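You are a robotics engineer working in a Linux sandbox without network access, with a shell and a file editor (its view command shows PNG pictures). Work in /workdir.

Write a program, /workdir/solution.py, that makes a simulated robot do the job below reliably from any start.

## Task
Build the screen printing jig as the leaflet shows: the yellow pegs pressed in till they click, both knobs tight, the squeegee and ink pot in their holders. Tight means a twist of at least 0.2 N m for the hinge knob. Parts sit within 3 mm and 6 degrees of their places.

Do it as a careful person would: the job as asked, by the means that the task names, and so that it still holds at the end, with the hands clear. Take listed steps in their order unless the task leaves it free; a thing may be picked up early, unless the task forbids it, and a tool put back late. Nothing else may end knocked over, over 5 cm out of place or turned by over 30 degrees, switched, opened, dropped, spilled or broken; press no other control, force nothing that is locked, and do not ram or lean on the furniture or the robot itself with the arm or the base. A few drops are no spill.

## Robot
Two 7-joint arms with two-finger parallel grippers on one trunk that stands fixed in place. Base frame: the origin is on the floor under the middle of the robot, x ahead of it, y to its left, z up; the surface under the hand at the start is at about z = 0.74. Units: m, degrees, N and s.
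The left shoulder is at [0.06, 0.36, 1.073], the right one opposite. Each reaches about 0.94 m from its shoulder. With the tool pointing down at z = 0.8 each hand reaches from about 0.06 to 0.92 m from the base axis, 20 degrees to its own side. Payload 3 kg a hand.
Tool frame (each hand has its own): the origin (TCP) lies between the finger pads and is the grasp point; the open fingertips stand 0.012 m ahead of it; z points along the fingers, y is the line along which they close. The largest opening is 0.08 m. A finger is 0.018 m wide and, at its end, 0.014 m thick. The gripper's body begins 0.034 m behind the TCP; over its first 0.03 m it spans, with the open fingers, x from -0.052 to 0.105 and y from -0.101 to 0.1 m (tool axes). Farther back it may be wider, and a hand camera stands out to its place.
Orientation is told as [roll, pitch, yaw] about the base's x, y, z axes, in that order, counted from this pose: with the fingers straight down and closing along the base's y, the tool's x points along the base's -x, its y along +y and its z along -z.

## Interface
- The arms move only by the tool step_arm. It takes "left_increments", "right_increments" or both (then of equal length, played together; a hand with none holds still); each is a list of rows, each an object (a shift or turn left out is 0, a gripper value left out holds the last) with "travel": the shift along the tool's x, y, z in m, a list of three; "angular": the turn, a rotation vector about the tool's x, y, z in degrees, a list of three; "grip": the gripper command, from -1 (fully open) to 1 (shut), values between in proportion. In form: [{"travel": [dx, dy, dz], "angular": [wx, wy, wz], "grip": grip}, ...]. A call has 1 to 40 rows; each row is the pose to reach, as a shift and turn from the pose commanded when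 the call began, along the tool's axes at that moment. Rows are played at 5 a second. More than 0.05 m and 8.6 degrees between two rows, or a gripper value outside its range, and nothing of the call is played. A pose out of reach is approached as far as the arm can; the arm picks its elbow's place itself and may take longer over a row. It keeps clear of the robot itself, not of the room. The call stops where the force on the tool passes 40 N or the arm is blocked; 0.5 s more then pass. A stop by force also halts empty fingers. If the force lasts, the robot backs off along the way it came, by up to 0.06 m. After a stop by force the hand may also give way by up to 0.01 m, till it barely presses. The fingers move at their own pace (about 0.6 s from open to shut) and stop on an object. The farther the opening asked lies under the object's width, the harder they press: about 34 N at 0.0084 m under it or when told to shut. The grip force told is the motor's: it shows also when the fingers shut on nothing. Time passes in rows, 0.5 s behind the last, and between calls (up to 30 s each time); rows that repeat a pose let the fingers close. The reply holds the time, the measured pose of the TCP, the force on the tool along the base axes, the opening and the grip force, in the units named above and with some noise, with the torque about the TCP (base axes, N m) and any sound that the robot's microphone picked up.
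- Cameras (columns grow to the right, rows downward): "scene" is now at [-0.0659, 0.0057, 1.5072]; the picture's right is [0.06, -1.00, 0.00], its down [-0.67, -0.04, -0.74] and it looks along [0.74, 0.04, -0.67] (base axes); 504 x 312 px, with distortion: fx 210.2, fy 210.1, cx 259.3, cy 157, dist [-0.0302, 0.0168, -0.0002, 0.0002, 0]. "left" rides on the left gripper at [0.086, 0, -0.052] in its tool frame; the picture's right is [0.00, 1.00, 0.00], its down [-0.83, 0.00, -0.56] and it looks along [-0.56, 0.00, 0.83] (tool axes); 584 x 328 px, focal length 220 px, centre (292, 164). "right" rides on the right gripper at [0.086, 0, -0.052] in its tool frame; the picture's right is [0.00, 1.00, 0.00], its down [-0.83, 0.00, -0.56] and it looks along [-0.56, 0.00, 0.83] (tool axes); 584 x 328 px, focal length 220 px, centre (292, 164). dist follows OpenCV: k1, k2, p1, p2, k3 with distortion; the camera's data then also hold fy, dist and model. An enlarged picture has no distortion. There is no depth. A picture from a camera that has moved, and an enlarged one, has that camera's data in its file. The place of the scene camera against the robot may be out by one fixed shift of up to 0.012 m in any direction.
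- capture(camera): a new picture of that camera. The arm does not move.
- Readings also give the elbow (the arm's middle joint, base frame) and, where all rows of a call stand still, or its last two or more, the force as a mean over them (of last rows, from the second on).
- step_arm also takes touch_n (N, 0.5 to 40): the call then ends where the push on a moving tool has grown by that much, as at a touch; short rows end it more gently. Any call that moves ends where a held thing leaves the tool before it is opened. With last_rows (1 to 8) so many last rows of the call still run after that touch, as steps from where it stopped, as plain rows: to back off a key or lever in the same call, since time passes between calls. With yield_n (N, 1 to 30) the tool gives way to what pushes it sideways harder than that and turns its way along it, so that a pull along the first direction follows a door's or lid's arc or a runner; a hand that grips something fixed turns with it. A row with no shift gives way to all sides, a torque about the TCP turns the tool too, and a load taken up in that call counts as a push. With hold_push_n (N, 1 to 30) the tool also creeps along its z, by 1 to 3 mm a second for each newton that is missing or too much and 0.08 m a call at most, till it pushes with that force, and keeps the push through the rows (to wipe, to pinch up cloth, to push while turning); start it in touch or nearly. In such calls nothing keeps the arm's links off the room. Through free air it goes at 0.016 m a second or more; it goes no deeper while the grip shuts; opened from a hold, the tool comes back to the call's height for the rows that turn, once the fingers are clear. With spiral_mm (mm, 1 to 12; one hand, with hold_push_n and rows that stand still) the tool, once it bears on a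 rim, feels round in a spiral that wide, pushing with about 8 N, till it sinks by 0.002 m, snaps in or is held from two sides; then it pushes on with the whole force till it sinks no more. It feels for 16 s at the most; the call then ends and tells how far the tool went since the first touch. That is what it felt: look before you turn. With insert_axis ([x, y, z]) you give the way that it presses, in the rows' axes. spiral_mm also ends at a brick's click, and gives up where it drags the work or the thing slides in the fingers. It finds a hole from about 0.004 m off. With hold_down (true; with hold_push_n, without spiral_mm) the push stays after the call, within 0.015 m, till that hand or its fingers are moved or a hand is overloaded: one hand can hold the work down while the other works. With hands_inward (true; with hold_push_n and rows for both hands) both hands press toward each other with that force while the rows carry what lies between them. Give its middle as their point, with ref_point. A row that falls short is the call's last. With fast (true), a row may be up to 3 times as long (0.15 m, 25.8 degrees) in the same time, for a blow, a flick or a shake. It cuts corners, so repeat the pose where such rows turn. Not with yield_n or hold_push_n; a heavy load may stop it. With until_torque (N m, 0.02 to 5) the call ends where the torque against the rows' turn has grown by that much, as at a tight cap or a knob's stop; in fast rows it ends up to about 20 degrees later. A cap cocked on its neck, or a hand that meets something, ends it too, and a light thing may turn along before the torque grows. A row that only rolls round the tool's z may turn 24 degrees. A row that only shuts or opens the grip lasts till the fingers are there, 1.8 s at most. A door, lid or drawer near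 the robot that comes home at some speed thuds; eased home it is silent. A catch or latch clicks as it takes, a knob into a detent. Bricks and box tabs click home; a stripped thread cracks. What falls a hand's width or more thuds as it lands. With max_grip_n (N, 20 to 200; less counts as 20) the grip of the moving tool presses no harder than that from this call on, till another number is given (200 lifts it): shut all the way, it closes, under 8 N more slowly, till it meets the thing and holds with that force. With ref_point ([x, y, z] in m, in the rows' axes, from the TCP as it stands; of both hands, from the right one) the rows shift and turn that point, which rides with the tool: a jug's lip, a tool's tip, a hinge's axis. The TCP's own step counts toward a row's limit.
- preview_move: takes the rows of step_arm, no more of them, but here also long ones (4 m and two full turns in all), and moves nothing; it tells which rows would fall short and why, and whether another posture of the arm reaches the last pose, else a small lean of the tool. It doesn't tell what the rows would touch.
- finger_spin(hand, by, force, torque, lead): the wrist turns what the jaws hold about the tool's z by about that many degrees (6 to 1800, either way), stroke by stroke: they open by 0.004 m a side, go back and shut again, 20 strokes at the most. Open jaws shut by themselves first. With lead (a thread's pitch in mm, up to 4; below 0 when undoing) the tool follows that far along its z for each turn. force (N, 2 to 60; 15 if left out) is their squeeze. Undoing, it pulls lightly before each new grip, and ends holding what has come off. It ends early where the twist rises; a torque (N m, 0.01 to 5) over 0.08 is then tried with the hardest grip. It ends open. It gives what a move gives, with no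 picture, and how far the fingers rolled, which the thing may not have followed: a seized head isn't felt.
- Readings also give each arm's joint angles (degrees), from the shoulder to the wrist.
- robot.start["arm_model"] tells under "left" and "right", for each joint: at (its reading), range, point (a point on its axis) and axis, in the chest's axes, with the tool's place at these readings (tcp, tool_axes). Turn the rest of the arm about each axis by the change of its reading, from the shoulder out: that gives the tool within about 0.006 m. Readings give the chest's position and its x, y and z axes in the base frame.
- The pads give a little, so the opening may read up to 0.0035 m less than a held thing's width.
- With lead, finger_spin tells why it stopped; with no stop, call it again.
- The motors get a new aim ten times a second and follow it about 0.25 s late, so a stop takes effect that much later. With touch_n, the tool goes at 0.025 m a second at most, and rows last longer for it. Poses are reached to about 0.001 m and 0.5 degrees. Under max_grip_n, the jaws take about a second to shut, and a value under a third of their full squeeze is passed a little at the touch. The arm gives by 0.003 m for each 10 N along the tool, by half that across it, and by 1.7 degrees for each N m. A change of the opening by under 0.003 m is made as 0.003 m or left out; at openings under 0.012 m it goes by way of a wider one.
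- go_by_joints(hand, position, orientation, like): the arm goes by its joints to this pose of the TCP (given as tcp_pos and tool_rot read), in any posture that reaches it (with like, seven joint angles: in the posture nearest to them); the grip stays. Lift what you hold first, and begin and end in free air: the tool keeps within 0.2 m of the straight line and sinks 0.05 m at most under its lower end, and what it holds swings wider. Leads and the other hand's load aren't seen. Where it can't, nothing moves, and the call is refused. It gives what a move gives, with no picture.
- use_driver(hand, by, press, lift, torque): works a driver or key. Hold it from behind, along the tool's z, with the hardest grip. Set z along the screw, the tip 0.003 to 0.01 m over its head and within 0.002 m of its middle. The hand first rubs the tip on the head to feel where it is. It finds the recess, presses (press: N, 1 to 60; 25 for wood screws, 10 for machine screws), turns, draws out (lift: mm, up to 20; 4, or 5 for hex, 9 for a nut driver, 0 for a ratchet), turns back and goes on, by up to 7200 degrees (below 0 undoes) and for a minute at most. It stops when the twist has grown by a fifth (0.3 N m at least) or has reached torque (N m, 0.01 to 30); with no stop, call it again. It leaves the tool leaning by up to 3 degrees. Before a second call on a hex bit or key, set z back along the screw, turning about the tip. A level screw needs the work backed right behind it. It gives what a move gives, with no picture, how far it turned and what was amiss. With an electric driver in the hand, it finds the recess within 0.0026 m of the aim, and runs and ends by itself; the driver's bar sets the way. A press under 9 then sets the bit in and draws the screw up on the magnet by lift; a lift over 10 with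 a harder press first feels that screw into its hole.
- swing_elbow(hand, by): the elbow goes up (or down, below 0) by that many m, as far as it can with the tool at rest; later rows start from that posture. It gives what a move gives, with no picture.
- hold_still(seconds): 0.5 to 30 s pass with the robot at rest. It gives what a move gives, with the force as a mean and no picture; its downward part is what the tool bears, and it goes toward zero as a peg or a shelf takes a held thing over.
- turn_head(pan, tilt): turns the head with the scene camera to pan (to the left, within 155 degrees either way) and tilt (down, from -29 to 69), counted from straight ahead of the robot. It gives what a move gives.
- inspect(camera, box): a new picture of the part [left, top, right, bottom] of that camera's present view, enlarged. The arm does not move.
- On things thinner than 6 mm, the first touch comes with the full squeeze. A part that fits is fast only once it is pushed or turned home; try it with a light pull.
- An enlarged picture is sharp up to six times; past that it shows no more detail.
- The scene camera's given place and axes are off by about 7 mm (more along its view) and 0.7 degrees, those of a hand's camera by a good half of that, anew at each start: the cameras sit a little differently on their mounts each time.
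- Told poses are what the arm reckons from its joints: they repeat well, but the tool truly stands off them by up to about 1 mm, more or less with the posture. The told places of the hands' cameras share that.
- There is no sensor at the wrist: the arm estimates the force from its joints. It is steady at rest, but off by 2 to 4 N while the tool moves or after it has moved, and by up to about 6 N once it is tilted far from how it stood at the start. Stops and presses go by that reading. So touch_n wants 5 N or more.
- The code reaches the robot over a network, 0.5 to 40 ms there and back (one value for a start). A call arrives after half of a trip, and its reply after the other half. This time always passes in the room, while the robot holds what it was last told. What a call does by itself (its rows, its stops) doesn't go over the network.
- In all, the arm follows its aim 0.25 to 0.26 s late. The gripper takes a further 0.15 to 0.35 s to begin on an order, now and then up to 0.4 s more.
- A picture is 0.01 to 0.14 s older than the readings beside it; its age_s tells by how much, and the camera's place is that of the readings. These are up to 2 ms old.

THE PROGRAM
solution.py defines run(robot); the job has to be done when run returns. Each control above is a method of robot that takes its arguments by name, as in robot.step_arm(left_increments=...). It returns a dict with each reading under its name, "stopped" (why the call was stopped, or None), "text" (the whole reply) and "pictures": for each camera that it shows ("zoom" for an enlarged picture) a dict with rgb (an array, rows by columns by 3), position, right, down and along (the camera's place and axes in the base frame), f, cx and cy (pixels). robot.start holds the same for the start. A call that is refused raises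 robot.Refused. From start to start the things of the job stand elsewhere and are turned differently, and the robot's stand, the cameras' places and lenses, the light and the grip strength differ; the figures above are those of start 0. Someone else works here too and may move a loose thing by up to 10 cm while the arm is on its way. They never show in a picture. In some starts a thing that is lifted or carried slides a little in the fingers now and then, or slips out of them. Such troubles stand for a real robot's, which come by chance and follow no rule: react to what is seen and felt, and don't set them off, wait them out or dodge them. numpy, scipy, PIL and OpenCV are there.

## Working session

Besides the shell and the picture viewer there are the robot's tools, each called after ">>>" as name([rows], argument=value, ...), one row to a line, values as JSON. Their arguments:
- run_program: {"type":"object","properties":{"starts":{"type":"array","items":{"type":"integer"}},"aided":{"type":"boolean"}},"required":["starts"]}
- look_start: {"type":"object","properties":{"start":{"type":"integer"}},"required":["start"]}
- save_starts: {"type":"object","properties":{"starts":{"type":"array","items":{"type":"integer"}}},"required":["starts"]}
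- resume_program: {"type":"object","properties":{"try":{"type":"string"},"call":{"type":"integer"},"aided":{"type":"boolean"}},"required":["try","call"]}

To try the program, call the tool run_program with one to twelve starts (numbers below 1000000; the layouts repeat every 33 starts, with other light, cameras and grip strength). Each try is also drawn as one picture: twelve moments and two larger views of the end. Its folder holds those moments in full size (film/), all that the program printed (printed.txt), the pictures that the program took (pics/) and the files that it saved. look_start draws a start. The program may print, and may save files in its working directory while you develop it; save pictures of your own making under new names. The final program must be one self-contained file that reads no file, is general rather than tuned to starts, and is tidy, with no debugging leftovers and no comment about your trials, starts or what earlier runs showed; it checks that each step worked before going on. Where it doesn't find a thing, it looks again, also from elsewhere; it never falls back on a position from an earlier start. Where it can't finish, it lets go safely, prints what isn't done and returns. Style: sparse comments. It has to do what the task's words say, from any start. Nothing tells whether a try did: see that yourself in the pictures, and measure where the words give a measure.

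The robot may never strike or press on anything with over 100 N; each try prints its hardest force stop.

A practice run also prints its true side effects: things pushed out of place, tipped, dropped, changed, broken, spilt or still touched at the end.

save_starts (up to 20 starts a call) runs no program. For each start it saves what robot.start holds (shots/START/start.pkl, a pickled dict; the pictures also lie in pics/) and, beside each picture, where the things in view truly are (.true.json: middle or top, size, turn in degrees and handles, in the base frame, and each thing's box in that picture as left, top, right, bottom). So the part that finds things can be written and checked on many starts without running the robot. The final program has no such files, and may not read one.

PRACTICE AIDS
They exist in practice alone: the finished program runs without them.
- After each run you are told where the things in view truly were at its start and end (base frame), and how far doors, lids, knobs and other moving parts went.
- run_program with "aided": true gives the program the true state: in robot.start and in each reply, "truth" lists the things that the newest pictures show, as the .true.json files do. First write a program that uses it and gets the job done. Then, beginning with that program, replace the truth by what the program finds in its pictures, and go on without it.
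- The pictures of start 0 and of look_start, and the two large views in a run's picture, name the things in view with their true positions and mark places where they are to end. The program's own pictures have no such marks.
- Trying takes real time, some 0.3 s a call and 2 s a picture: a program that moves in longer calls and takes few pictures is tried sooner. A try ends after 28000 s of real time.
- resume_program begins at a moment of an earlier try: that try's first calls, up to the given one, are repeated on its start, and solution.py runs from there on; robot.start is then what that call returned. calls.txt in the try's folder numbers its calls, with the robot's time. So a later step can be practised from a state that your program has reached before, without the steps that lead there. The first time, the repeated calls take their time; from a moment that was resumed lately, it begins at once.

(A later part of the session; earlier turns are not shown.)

```bash
cd /workdir && ls runs | tail -12 && sed -n 620,640p runs/022_start45/log.txt | cut -c1-260
```

```text
020_start37
020_start40
020_start43
020_start44
021_start34
022_start45
022_start46
022_start51
022_start52
022_start67
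022_start68
022_start72
  [451] t785(1.2) l step_a6 {'touch_n': 7} [772.2 412.5 786.6] [   0.2    0.3 -107.4] F [-1.5 -0.1  1.4] T [ 0.07 -0.13  0.03] w30.1 g0 q-16,52,15,84,-17,46,-102 
  [452] t788(2.2) l step_a13 {'touch_n': 7} [771.5 412.5 764. ] [   0.2    0.4 -107.4] F [-0.5 -0.3  1.6] T [ 0.04 -0.15 -0.01] w30.1 g0 q-16,54,14,83,-17,44,-102 
  [453] t789(1.4) l step_a1  [771.4 413.3 764.3] [   0.3    0.  -107.5] F [-0.1 -0.2  1.4] T [ 0.   -0.05 -0.02] w13.9 g26 q-16,55,14,83,-17,44,-103 
## = grip w13.9 screen[822.0 379.1 756.0] y72.5 t0.3 s0.71 
  [454] t791(1.8) l step_a4  [772.2 413.3 769.9] [   0.2    0.1 -107.4] F [ 0.1  0.  -1.7] T [ 0.22  0.04 -0.14] w13.9 g25 q-16,54,14,83,-17,44,-103 
  [455] t792(1.5) l step_a3  [771.2 413.3 790.1] [   0.2    0.1 -107.4] F [ 1.4 -0.7 -3.1] T [ 0.25  0.24 -0.17] w13.9 g26 q-16,52,15,85,-16,46,-103 
  [456] t792(0.9) r go_by_0  [ 460.1 -519.9 1019.9] [ 0.2 -0.1 -0.2] F [0.2 1.3 0.2] T [-0.02  0.2   0.12] w32.9 g0 q6,-18,-28,144,-10,52,-14 
  [457] t797(5.7) l step_a18  [673.1 109.9 816.7] [  0.    0.2 179.9] F [-0.8 -1.9  0. ] T [ 0.44 -0.1   0.16] w13.9 g25 q-4,44,30,100,-30,44,-140 
  [458] inspect left (0.4)
  [459] inspect left (0.4)
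## = look_in_hand screen[656.2 51.8 808.1] y-0.3 t0.3 s0.85 in [74.6 58.5 16.9][-179.7 -0.4 -0.3] 
## = follow_base base[672.6 51.7 773.1] y-0.3 t0.0 s0.00 
## = line_up [673.0 109.9 787.4] yaw180 tilt0 
  [460] t798(1.7) l step_a4  [672.6 109.9 805.2] [  0.4   0.3 179.4] F [-0.1 -0.1 -0.2] T [ 0.35 -0.1  -0.05] w13.9 g25 q-4,46,29,100,-30,43,-140 
  [461] t803(8.3) l step_a21 {'touch_n': 6} [672.6 109.8 787.6] [  0.4   0.2 179.3] F [ 0.7 -0.7  3.3] T [0.22 0.13 0.16] w13.9 g25 q-4,48,28,99,-31,42,-140 stopped in row 21: TOUCH~line
## = insert True off[-0.4 -0.1 0.2] 
  [462] t804(2.1) l step_a1  [672.6 109.8 787.6] [  0.4   0.2 179.4] F [ 0.7 -0.8  3.3] T [0.14 0.14 0.17] w24.8 g0 q-4,48,28,99,-31,42,-140 
  [463] t806(1.2) l step_a7  [672.2 109.6 827.5] [  0.4   0.2 179.3] F [-0.3 -0.7 -0.3] T [0.14 0.04 0.11] w24.8 g0 q-5,43,31,100,-29,45,-141 
  [464] inspect left (0.4)
  [465] inspect left (0.3)
## = follow_base base[672.6 51.7 773.1] y-0.3 t0.0 s0.00 
```

```bash
cd /workdir && cat dev/build.sh && wc -l src/*.py
```

```text
#!/bin/bash
# dev/build.sh [dev files]: development build ; dev/build.sh --final : clean build
cd /workdir
if [ "$1" == "--final" ]; then cat src/*.py | grep -v 'DEBUG' > solution.py
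else cat src/*.py dev/trace.py "$@" dev/harness.py > solution.py; fi
python3 -m py_compile solution.py && python3 -m pyflakes solution.py 2>/dev/null
wc -l solution.py
   271 src/10_geometry.py
   186 src/15_parts.py
    38 src/17_hand.py
   408 src/20_vision.py
   245 src/30_arm.py
   249 src/40_plan.py
   306 src/50_bench.py
   636 src/60_job.py
  2339 total
```

```bash
cd /workdir && grep -n -A22 '\[62[0-9]\]' runs/022_start45/log.txt | cut -c1-260 | tail -40; grep -n "put_base_back" -A45 src/60_job.py | head -120
```

```text
864:  [620] t1374(1.7) r step_a3  [769.1  46.3 826.8] [  8.4 -14.9  -2.9] F [ 0.2 -0.1  0. ] T [-0.08  0.03  0.08] w72.0 g24 q44,62,-21,66,26,39,20 
865:  [621] t1377(4.4) r step_a13 {'touch_n': 6} [768.6  46.3 815. ] [  8.3 -14.9  -2.8] F [-0.3  1.6  0.7] T [-0.24  0.06  0.09] w72.0 g25 q44,64,-21,65,26,38,20 
866:  [622] t1381(12.0) r step_a17  [768.2  49.2 810.4] [ -0.2 -15.2  -0.6] F [ 1.7 -0.2 -0.1] T [0.24 0.03 0.13] w72.0 g25 q46,68,-26,59,20,45,26 
867:  [623] t1385(8.0) r step_a19 {'touch_n': 8} [768.9  49.6 795.2] [ -0.1 -15.3  -0.6] F [-0.6  0.3  8.1] T [-0.39  0.26 -0.03] w72.0 g25 q46,70,-25,57,20,44,27 
868-## = insert True off[0.5 0.3 0.2] 
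869:  [624] t1387(2.4) r step_a1  [768.5  49.2 793.3] [ -0.2 -15.3  -0.6] F [ 0.8  0.2 -0.7] T [-0.01  0.13  0.01] w79.0 g0 q46,70,-25,57,20,44,27 
870:  [625] t1389(1.5) r step_a8  [768.6  49.2 842. ] [ -0.1 -15.3  -0.6] F [0.5 0.2 0.7] T [-0.08 -0.03  0.07] w79.0 g0 q47,64,-26,60,19,47,26 
871:  [626] inspect right (0.4)
872:  [627] inspect right (0.3)
873-## = follow_base base[669.6 50.3 773.1] y-0.6 t0.0 s0.00 
874-## = sits True squeegee[774.9 49.3 784.9] y-90.6 t0.5 s0.99 
875-## SNAP put_base_back  mem314
876-## > put_base_back  
877-## > push  L [532.1 53.5 757.6] yaw-1 tilt0 [73 -2 0] 0.080 35
878:  [628] t1394(3.6) r step_a23  [ 459.4 -520.  1020.3] [ 0.2 -0.1 -0.1] F [ 1.4  0.6 -0.9] T [0.08 0.37 0.15] w79.0 g0 q31,-26,-51,144,-24,56,-3 
879:  [629] t1396(1.0) r go_by_0  [ 459.8 -520.2 1020. ] [-0.3 -0.1  0. ] F [0.2 1.  1.2] T [-0.15  0.14  0.27] w79.0 g0 q6,-19,-27,145,-11,52,-13 
880-  [630] t1400(2.6) l step_a16  [531.3  52.8 807.3] [ 0.2  0.1 -1.4] F [-1.5  0.8  1.1] T [ 0.05 -0.13  0.08] w79.9 g0 q21,28,12,124,-12,29,40 
881-  [631] t1404(2.9) l step_a18 {'touch_n': 7} [532.2  53.1 757.9] [ 0.1  0.1 -1.4] F [0.3 0.  0.4] T [0.04 0.18 0.02] w79.9 g0 q22,35,9,122,-14,24,41 
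882-  [632] t1406(5.8) l step_a20 {'touch_n': 35} [550.4  52.4 757.3] [ 0.4  0.4 -1. ] F [-2.8  0.7  1.2] T [-0.1  -0.13 -0.1 ] w79.9 g0 q22,37,9,118,-13,26,40 stops so far: 1, the hardest at 40 N | stopped in row 8: the force on the tool passed its limit at 4
883-  [633] t1407(1.7) l step_a3  [542.7  52.4 757. ] [ 0.4  0.3 -1. ] F [ 1.   0.3 -1.2] T [0.02 0.16 0.03] w79.9 g0 q22,36,9,119,-13,26,41 stops so far: 1, the hardest at 40 N
884-  [634] t1409(1.2) l step_a6  [542.2  52.7 806.9] [ 0.4  0.3 -1. ] F [-1.3 -0.4 -1.2] T [-0.01 -0.04 -0.07] w79.9 g0 q21,30,11,121,-11,30,39 stops so far: 1, the hardest at 40 N
885-  [635] t1409(0.5) r go_by_0  [ 459.8 -520.  1020.3] [ 0.2 -0.1  0. ] F [-0.3  0.2  0.3] T [-0.1   0.05  0.18] w79.0 g0 q6,-19,-28,144,-10,53,-14 stops so far: 1, the hardest at 40 N
886-  [636] t1413(2.6) l step_a15  [679.6  58.2 958.5] [ -0.2   7.6 -86.8] F [-1.4 -0.3 -0.1] T [ 0.09 -0.09 -0.03] w79.9 g0 q9,36,24,86,-22,66,-48 stops so far: 1, the hardest at 40 N
887-  [637] inspect left (0.4)
888-## = follow_base base[680.4 50.0 773.1] y-1.1 t0.0 s0.67 
889-
890-## ! put_base_back the base is not back in its place base[680.4 50.0 773.1] y-1.1 t0.0 s0.69
891-## > recover  
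892-  [638] t1414(0.6) r go_by_0  [ 459.8 -520.1 1020.1] [ 0.2 -0.1  0. ] F [-1.1  1.5  1.2] T [-0.3  -0.1   0.29] w79.0 g0 q6,-18,-28,144,-10,52,-14 stops so far: 1, the hardest at 40 N
893-  [639] t1415(0.7) l step_a2  [679.4  58.2 958.7] [  0.3   7.6 -86.1] F [-0.8 -0.1 -1.3] T [ 0.15 -0.04 -0.08] w79.9 g0 q9,35,24,87,-22,66,-47 stops so far: 1, the hardest at 40 N
894-  [640] inspect left (0.4)
895-## = follow_base base[680.4 49.9 773.1] y-1.1 t0.0 s0.69 
896-## SNAP put_base_back  mem314
897-## > put_base_back  
898-## > push  L [543.4 52.5 757.6] yaw-1 tilt0 [63 -1 0] 0.080 35
899-  [641] t1416(0.6) r go_by_0  [ 459.8 -520.  1020.1] [ 0.2 -0.1  0. ] F [-1.   1.6  1.1] T [-0.29 -0.1   0.3 ] w79.0 g0 q6,-18,-28,144,-10,52,-14 stops so far: 1, the hardest at 40 N
900-  [642] t1419(2.5) l step_a15  [544.2  51.7 806.9] [ 0.  -0.2 -0.8] F [0.2 0.  0.1] T [0.18 0.04 0.11] w79.9 g0 q22,30,10,122,-10,30,39 stops so far: 1, the hardest at 40 N
901-  [643] t1423(2.8) l step_a18 {'touch_n': 7} [543.4  52.  757.8] [ 0.  -0.2 -0.8] F [-0.8 -1.5  1.7] T [0.25 0.03 0.09] w79.9 g0 q23,36,8,120,-12,25,40 stops so far: 1, the hardest at 40 N
525:    def put_base_back(self):
526-        """Pushes the base back to where it stood, by its near edge."""
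527-        stroke = (self.home.p - self.base.pose.p) * (1, 1, 0)
528-        if norm(stroke) < 0.02:
529-            return
530-        way, arm = unit(stroke), self.nearer(self.base.pose.p)
531-        tools = self.pushers(self.base, way, WIDE_OPEN)
532-        cost = (arm.effort(tools) + self.relief().crowding(tools, WIDE_OPEN, (0,))
533-                + self.relief(self.base).crowding(tools.moved(0.008 * way), WIDE_OPEN, (0,)))
534-        if np.isinf(cost.min()):
535-            raise Setback("there is no room to push the base back")
536-        moved = self.push(arm, tools[cost.argmin()], stroke + 0.01 * way, WIDE_OPEN, 35)
537-        self.base.pose = self.base.pose.moved(max(moved @ way - 0.008, 0) * way)
538-        self.look_at_base(arm)
539-        if norm(self.home.p - self.base.pose.p) > 0.02:
540-            raise Setback("the base is not back in its place")
541-
542-    def tighten(self, seat):
543-        """Runs a knob down its post till it is tight."""
544-        grip = self.mounted[seat][1].p + 0.0215 * Z
545-        arm = self.nearer(self.base.pose @ grip)
546-        self.travel(arm, arm.upright_at(self.base.pose @ grip).raised(0.04), 0.04)
547-        self.follow_base([arm.look(self.base.corners)])
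548-        if not arm.feel(arm.upright_at(self.base.pose @ grip)):
549-            raise Setback("the fingers don't get round the knob")
550-        for _ in range(4):
551-            reply = self.link.call("finger_spin", hand=arm.side, by=1080, lead=1, force=30, torque=KNOB_TORQUE)
552-            arm.aim = arm.pose
553-            slipped_at = re.search(r"at about ([\d.]+) N m", reply["text"])
554-            tight = "torque asked" in reply["text"] or bool(slipped_at) and float(slipped_at[1]) > 0.8 * KNOB_TORQUE
555-            if tight:
556-                break
557-        arm.set_jaws(0.04)
558-        arm.rise(0.04)
559-        knob = Thing(KNOB, self.base.pose @ seat.pose)
560-        if not self.sits(arm, knob, seat, KNOB_TRAVEL):
561-            self.unmount(seat)
562-            raise Setback("the knob has not run down its post")
563-        self.mounted[seat] = KNOB, seat.pose.raised(-KNOB_TRAVEL)
564-        if not tight:
565-            raise Setback("the knob is not tight")
566-        self.tight.add(seat)
567-
568-    def unmount(self, seat):
569-        """Counts a part as loose again."""
570-        kind, pose = self.mounted.pop(seat)
--
618:                self.persist(self.put_base_back)
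619-                self.persist(self.check)
620-
621-    def leave(self):
622-        for arm in self.arms:
623-            with suppress(*TROUBLES):
624-                self.unload(arm)
625-                self.park(arm)
626-        undone = [f"{self.undone(kind)} {kind.name}" for kind in STEPS if self.undone(kind)]
627-        print("Not done: " + ", ".join(undone) + "." if undone else "The jig is built.")
628-
629-
630-def run(robot):
631-    job = Job(robot)
632-    try:
633-        job.build()
634-    except TROUBLES as trouble:
635-        print(f"Stopped: {trouble}.")
636-    job.leave()
```

```bash
cd /workdir && sed -n 900,915p runs/022_start45/log.txt | cut -c1-300; grep -n "def push" -A26 src/60_job.py | head -80; for r in runs/02[02]_start*; do echo $r; grep -a "touch_n': 35" $r/log.txt | cut -c1-170; done
```

```text
  [642] t1419(2.5) l step_a15  [544.2  51.7 806.9] [ 0.  -0.2 -0.8] F [0.2 0.  0.1] T [0.18 0.04 0.11] w79.9 g0 q22,30,10,122,-10,30,39 stops so far: 1, the hardest at 40 N
  [643] t1423(2.8) l step_a18 {'touch_n': 7} [543.4  52.  757.8] [ 0.  -0.2 -0.8] F [-0.8 -1.5  1.7] T [0.25 0.03 0.09] w79.9 g0 q23,36,8,120,-12,25,40 stops so far: 1, the hardest at 40 N
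  [644] t1427(12.5) l step_a17 {'touch_n': 35} [599.9  49.9 757.8] [ 0.2  0.4 -1.2] F [-17.9  -0.7   5.5] T [ 0.21 -0.19  0.06] w79.9 g0 q21,42,9,108,-11,31,36 stops so far: 1, the hardest at 40 N
  [645] t1428(2.7) l step_a3  [597.9  51.4 757.8] [ 0.1  0.  -1. ] F [-0.4 -1.8  0.1] T [ 0.24 -0.01 -0.01] w79.9 g0 q20,42,10,109,-13,30,37 stops so far: 1, the hardest at 40 N
  [646] t1430(1.3) l step_a6  [597.5  51.7 807.4] [ 0.1  0.  -1. ] F [1.2 0.6 0.6] T [0.   0.27 0.04] w79.9 g0 q19,35,11,111,-11,35,36 stops so far: 1, the hardest at 40 N
  [647] t1431(0.6) r go_by_0  [ 459.8 -520.1 1020.1] [ 0.2 -0.1 -0.1] F [-0.4  0.8  0.6] T [-0.18  0.17  0.19] w79.0 g0 q6,-18,-28,144,-10,52,-14 stops so far: 1, the hardest at 40 N
  [648] t1434(2.9) l step_a15  [728.5  58.  958.3] [ -0.2   7.2 -85.2] F [0.  0.5 0.2] T [0.09 0.06 0.11] w79.9 g0 q10,45,23,70,-23,73,-49 stops so far: 1, the hardest at 40 N
  [649] inspect left (0.4)
## = follow_base base[730.3 48.0 773.1] y-1.3 t0.0 s0.67 
## > check  
  [650] t1435(0.6) r go_by_0  [ 459.9 -520.  1020.1] [ 0.2 -0.1  0. ] F [0.1 0.  0.2] T [-0.01  0.15  0.  ] w79.0 g0 q6,-18,-28,144,-10,52,-14 stops so far: 1, the hardest at 40 N
  [651] t1436(0.7) l step_a2  [729.5  55.2 959.2] [ -0.1   7.7 -85.1] F [-1.   1.6  0.3] T [-0.14  0.02  0.04] w79.9 g0 q11,46,23,69,-24,74,-49 stops so far: 1, the hardest at 40 N
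  [652] inspect left (0.5)
## = follow_base base[730.3 47.9 773.1] y-1.3 t0.0 s0.68 
  [653] inspect left (0.5)
  [654] inspect left (0.5)
181:    def pushers(self, thing, way, opening):
182-        """Tool poses with the fingertips just behind a thing, for pushing it a level way without wedging it down."""
183-        points = thing.pose @ thing.kind.skin
184-        ahead = points[np.abs((points - thing.middle) @ np.cross(Z, way)) < opening / 2 + 0.015]
185-        rear, low = (ahead @ way).min(), points[:, 2].min() + 2.5 * MM
186-        top = ahead[ahead @ way < rear + 4 * MM, 2].max()
187-        spot = thing.middle + way * (rear - thing.middle @ way - 0.017)
188-        axes = [tool_axes(heading(way) + yaw, (0, lean)) for yaw in (0, 180) for lean in range(-20, 21, 5)]
189-        tools = stack([Pose(spot - FINGER_LENGTH * R[:, 2] - 0.012 * way * max(R[:, 2] @ -way, 0), R)
190-                       for R in axes if 0.018 * (R[:, 2] @ way) < max(top - low - MM, MM)])
191-        return tools.moved(np.outer(low - (tools @ finger_points(opening, 0))[:, :, 2].min(1), Z))
192-
193:    def push(self, arm, tool, stroke, opening, force=20):
194-        """Sets the fingertips down at a pose, and moves them by a level stroke. Returns how far they went."""
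195-        self.travel(arm, tool.raised(0.05), opening)
196-        if not arm.feel(tool, 3 * MM):
197-            raise Setback("something is in the way of the fingers")
198-        arm.feel(tool.moved(stroke), 4 * MM, force)
199-        moved = arm.pose.p - tool.p
200-        arm.move(arm.aim.moved(-0.008 * unit(stroke)), step=0.004)
201-        arm.rise(0.05)
202-        return moved
203-
204-    def roll(self, arm, tool, stroke):
205-        """Rolls a round part under the shut fingertips."""
206-        self.travel(arm, tool.raised(0.04), 0)
207-        if arm.feel(tool.raised(0.006), 3 * MM) and not arm.feel(tool.raised(-0.004), 0.6 * MM, 5):
208-            arm.move(arm.aim.raised(-MM), arm.aim.moved(stroke - MM * Z), step=2 * MM)
209-        arm.rise(0.004, MM)
210-        arm.rise(0.05)
211-
212-    def shoves(self, thing, placings):
213-        """Ways to push or roll a part elsewhere: cost, deed and the part's expected shift."""
214-        relief, whole, kind = self.relief(thing), self.relief(), thing.kind
215-        opening = round(float(np.clip(kind.radius - 0.02, 0, 0.05)), 3)
216-
217-        def options(deed, tools, stroke, shift, opening, *arguments):
218-            places = thing.pose.moved(np.outer(np.linspace(0.3, 1, 6), shift))
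219-            places = Pose(places.p, [places.R] * 6)
runs/020_start34
  [702] t1849(18.8) r step_a20 {'touch_n': 35} [599.5 -51.1 757.8] [-0.1  0.5  1. ] F [-13.6  -2.3   4.7] T [ 0.03  0.17 -0.06] w80.0 g0 q32,41,-2,108,2,31,27 
runs/020_start35
  [633] t1440(11.0) l step_a15 {'touch_n': 35} [595.5   6.1 756.6] [ 0.1  0.5 -3.5] F [-19.3   2.6   2.1] T [-0.2   0.11  0.1 ] w79.7 g0 q19,46,15,103,-18,35,41 
runs/020_start36
  [656] t1526(17.4) r step_a22 {'touch_n': 35} [598.3 -96.1 757.5] [ 0.   0.3 -0.9] F [-16.2  -0.1   4. ] T [ 0.13 -0.2  -0.27] w80.0 g0 q28,39,-2,114,3,28,25 
runs/020_start37
  [688] t1563(21.3) r step_a28 {'touch_n': 35} [ 648.4 -152.   757.1] [-0.1  0.5  1.4] F [-20.2  -1.2   7.6] T [-0.16  0.05 -0.09] w80.0 g0 q49,48,-30,106,38,38,-6 
runs/020_start40
  [628] t1425(26.6) r step_a29 {'touch_n': 35} [ 648.1 -152.4  757.7] [-0.1  0.3  1.1] F [-19.7  -0.9   5.4] T [-0.18  0.01  0.07] w80.0 g0 q39,44,-20,107,25,34,2 
runs/020_start43
  [609] t1405(18.9) r step_a20 {'touch_n': 35} [596.5 -50.3 757.8] [-0.3  0.5  0.7] F [-19.9  -1.3   5.9] T [-0.26 -0.03  0.13] w80.1 g0 q49,44,-19,108,24,33,14 
runs/020_start44
  [593] t1422(15.9) r step_a20 {'touch_n': 35} [595.7 -53.6 757.6] [-0.3  0.3  1.8] F [-18.7  -2.4   5.6] T [-0.04  0.11 -0.07] w79.9 g0 q32,41,-2,109,2,30,27 
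runs/022_start45
  [632] t1406(5.8) l step_a20 {'touch_n': 35} [550.4  52.4 757.3] [ 0.4  0.4 -1. ] F [-2.8  0.7  1.2] T [-0.1  -0.13 -0.1 ] w79.9 g0 q22,37,9,118,-13,26,40 stops so far: 
  [644] t1427(12.5) l step_a17 {'touch_n': 35} [599.9  49.9 757.8] [ 0.2  0.4 -1.2] F [-17.9  -0.7   5.5] T [ 0.21 -0.19  0.06] w79.9 g0 q21,42,9,108,-11,31,36 stops so f
runs/022_start46
  [597] t1364(14.2) r step_a20 {'touch_n': 35} [597.3 -49.2 757.2] [-0.3  0.5  0.5] F [-20.4   1.5   4. ] T [-0.15 -0.03  0.04] w80.0 g0 q32,42,-2,108,3,31,28 
runs/022_start51
  [613] t1410(24.8) r step_a29 {'touch_n': 35} [648.1 -52.6 758. ] [-0.4  0.4  1.8] F [-20.5   0.7   5.1] T [-0.12 -0.4   0.22] w80.0 g0 q41,48,-15,97,18,38,15 
runs/022_start52
  [650] t1401(14.8) r step_a20 {'touch_n': 35} [599.  -49.6 757.4] [-0.2  0.6  0.9] F [-14.8   0.8   4.9] T [-0.2   0.13  0.1 ] w79.9 g0 q48,44,-18,107,23,33,14 
runs/022_start67
  [616] t1420(17.6) r step_a20 {'touch_n': 35} [599.4 -48.4 758.3] [-0.2  0.6  0. ] F [-17.3  -3.2   6. ] T [ 0.3  -0.18 -0.25] w79.9 g0 q31,42,-1,108,2,31,29 
runs/022_start68
  [622] t1335(11.7) l step_a15 {'touch_n': 35} [599.2  -0.9 757.7] [ 0.2  0.5 -0.5] F [-16.1  -0.2   2.9] T [ 0.02 -0.05 -0.15] w79.7 g0 q27,45,7,101,-8,35,38 
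runs/022_start72
  [652] t1400(18.1) r step_a21 {'touch_n': 35} [640.2 -13.9 755.8] [ 0.  -9.4  3. ] F [-15.6   0.6  -0.5] T [-0.1   0.06  0.02] w80.0 g0 q36,47,-5,102,-2,24,32 
```

```bash
cd /workdir && dev/build.sh --final && grep -n -i -E "debug|truth|start ?[0-9]|pickle|open\(|trace|todo|print\(" solution.py; head -40 solution.py; cp solution.py /tmp/final_v1.py
```

```text
2339 solution.py
629:    def trace(self, pose):
648:        pixels, normals = self.trace(pose)
682:            edges = s.edge_score(*s.trace(poses), tolerance * s.view.scale(middle))
782:        error = ((pixels - s.trace(pose)[0]) * normals).sum(1) / slack
818:                    outline, normals = s.trace(pose)
2109:                print(f"Setback: {trouble}.")
2330:        print("Not done: " + ", ".join(undone) + "." if undone else "The jig is built.")
2338:        print(f"Stopped: {trouble}.")
"""Builds the screen printing jig with two arms and their hand cameras."""

import re
from contextlib import suppress
from functools import cached_property, lru_cache, partial
from itertools import islice

import cv2
import numpy as np
from scipy.spatial.transform import Rotation

MM = 0.001
X, Y, Z = np.eye(3)


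class Setback(Exception):
    """A step did not work out."""


TROUBLES = Setback, ValueError, IndexError, cv2.error  # the last three come from a fit that has nothing to go on


# ---------------------------------------------------------------- geometry

def norm(v):
    return np.linalg.norm(v, axis=-1)


def unit(v):
    v = np.asarray(v, float)
    return v / np.maximum(norm(v), 1e-12)[..., None]


def from_rotvec(v):
    return Rotation.from_rotvec(v, degrees=True).as_matrix()


def rotvec(R):
    return Rotation.from_matrix(R).as_rotvec(degrees=True)
```

```bash
cd /workdir && cmp solution.py /tmp/final_v1.py && wc -l solution.py && tail -15 solution.py && ls runs | tail -3
```

```text
2339 solution.py
        for arm in self.arms:
            with suppress(*TROUBLES):
                self.unload(arm)
                self.park(arm)
        undone = [f"{self.undone(kind)} {kind.name}" for kind in STEPS if self.undone(kind)]
        print("Not done: " + ", ".join(undone) + "." if undone else "The jig is built.")


def run(robot):
    job = Job(robot)
    try:
        job.build()
    except TROUBLES as trouble:
        print(f"Stopped: {trouble}.")
    job.leave()
022_start67
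022_start68
022_start72
```

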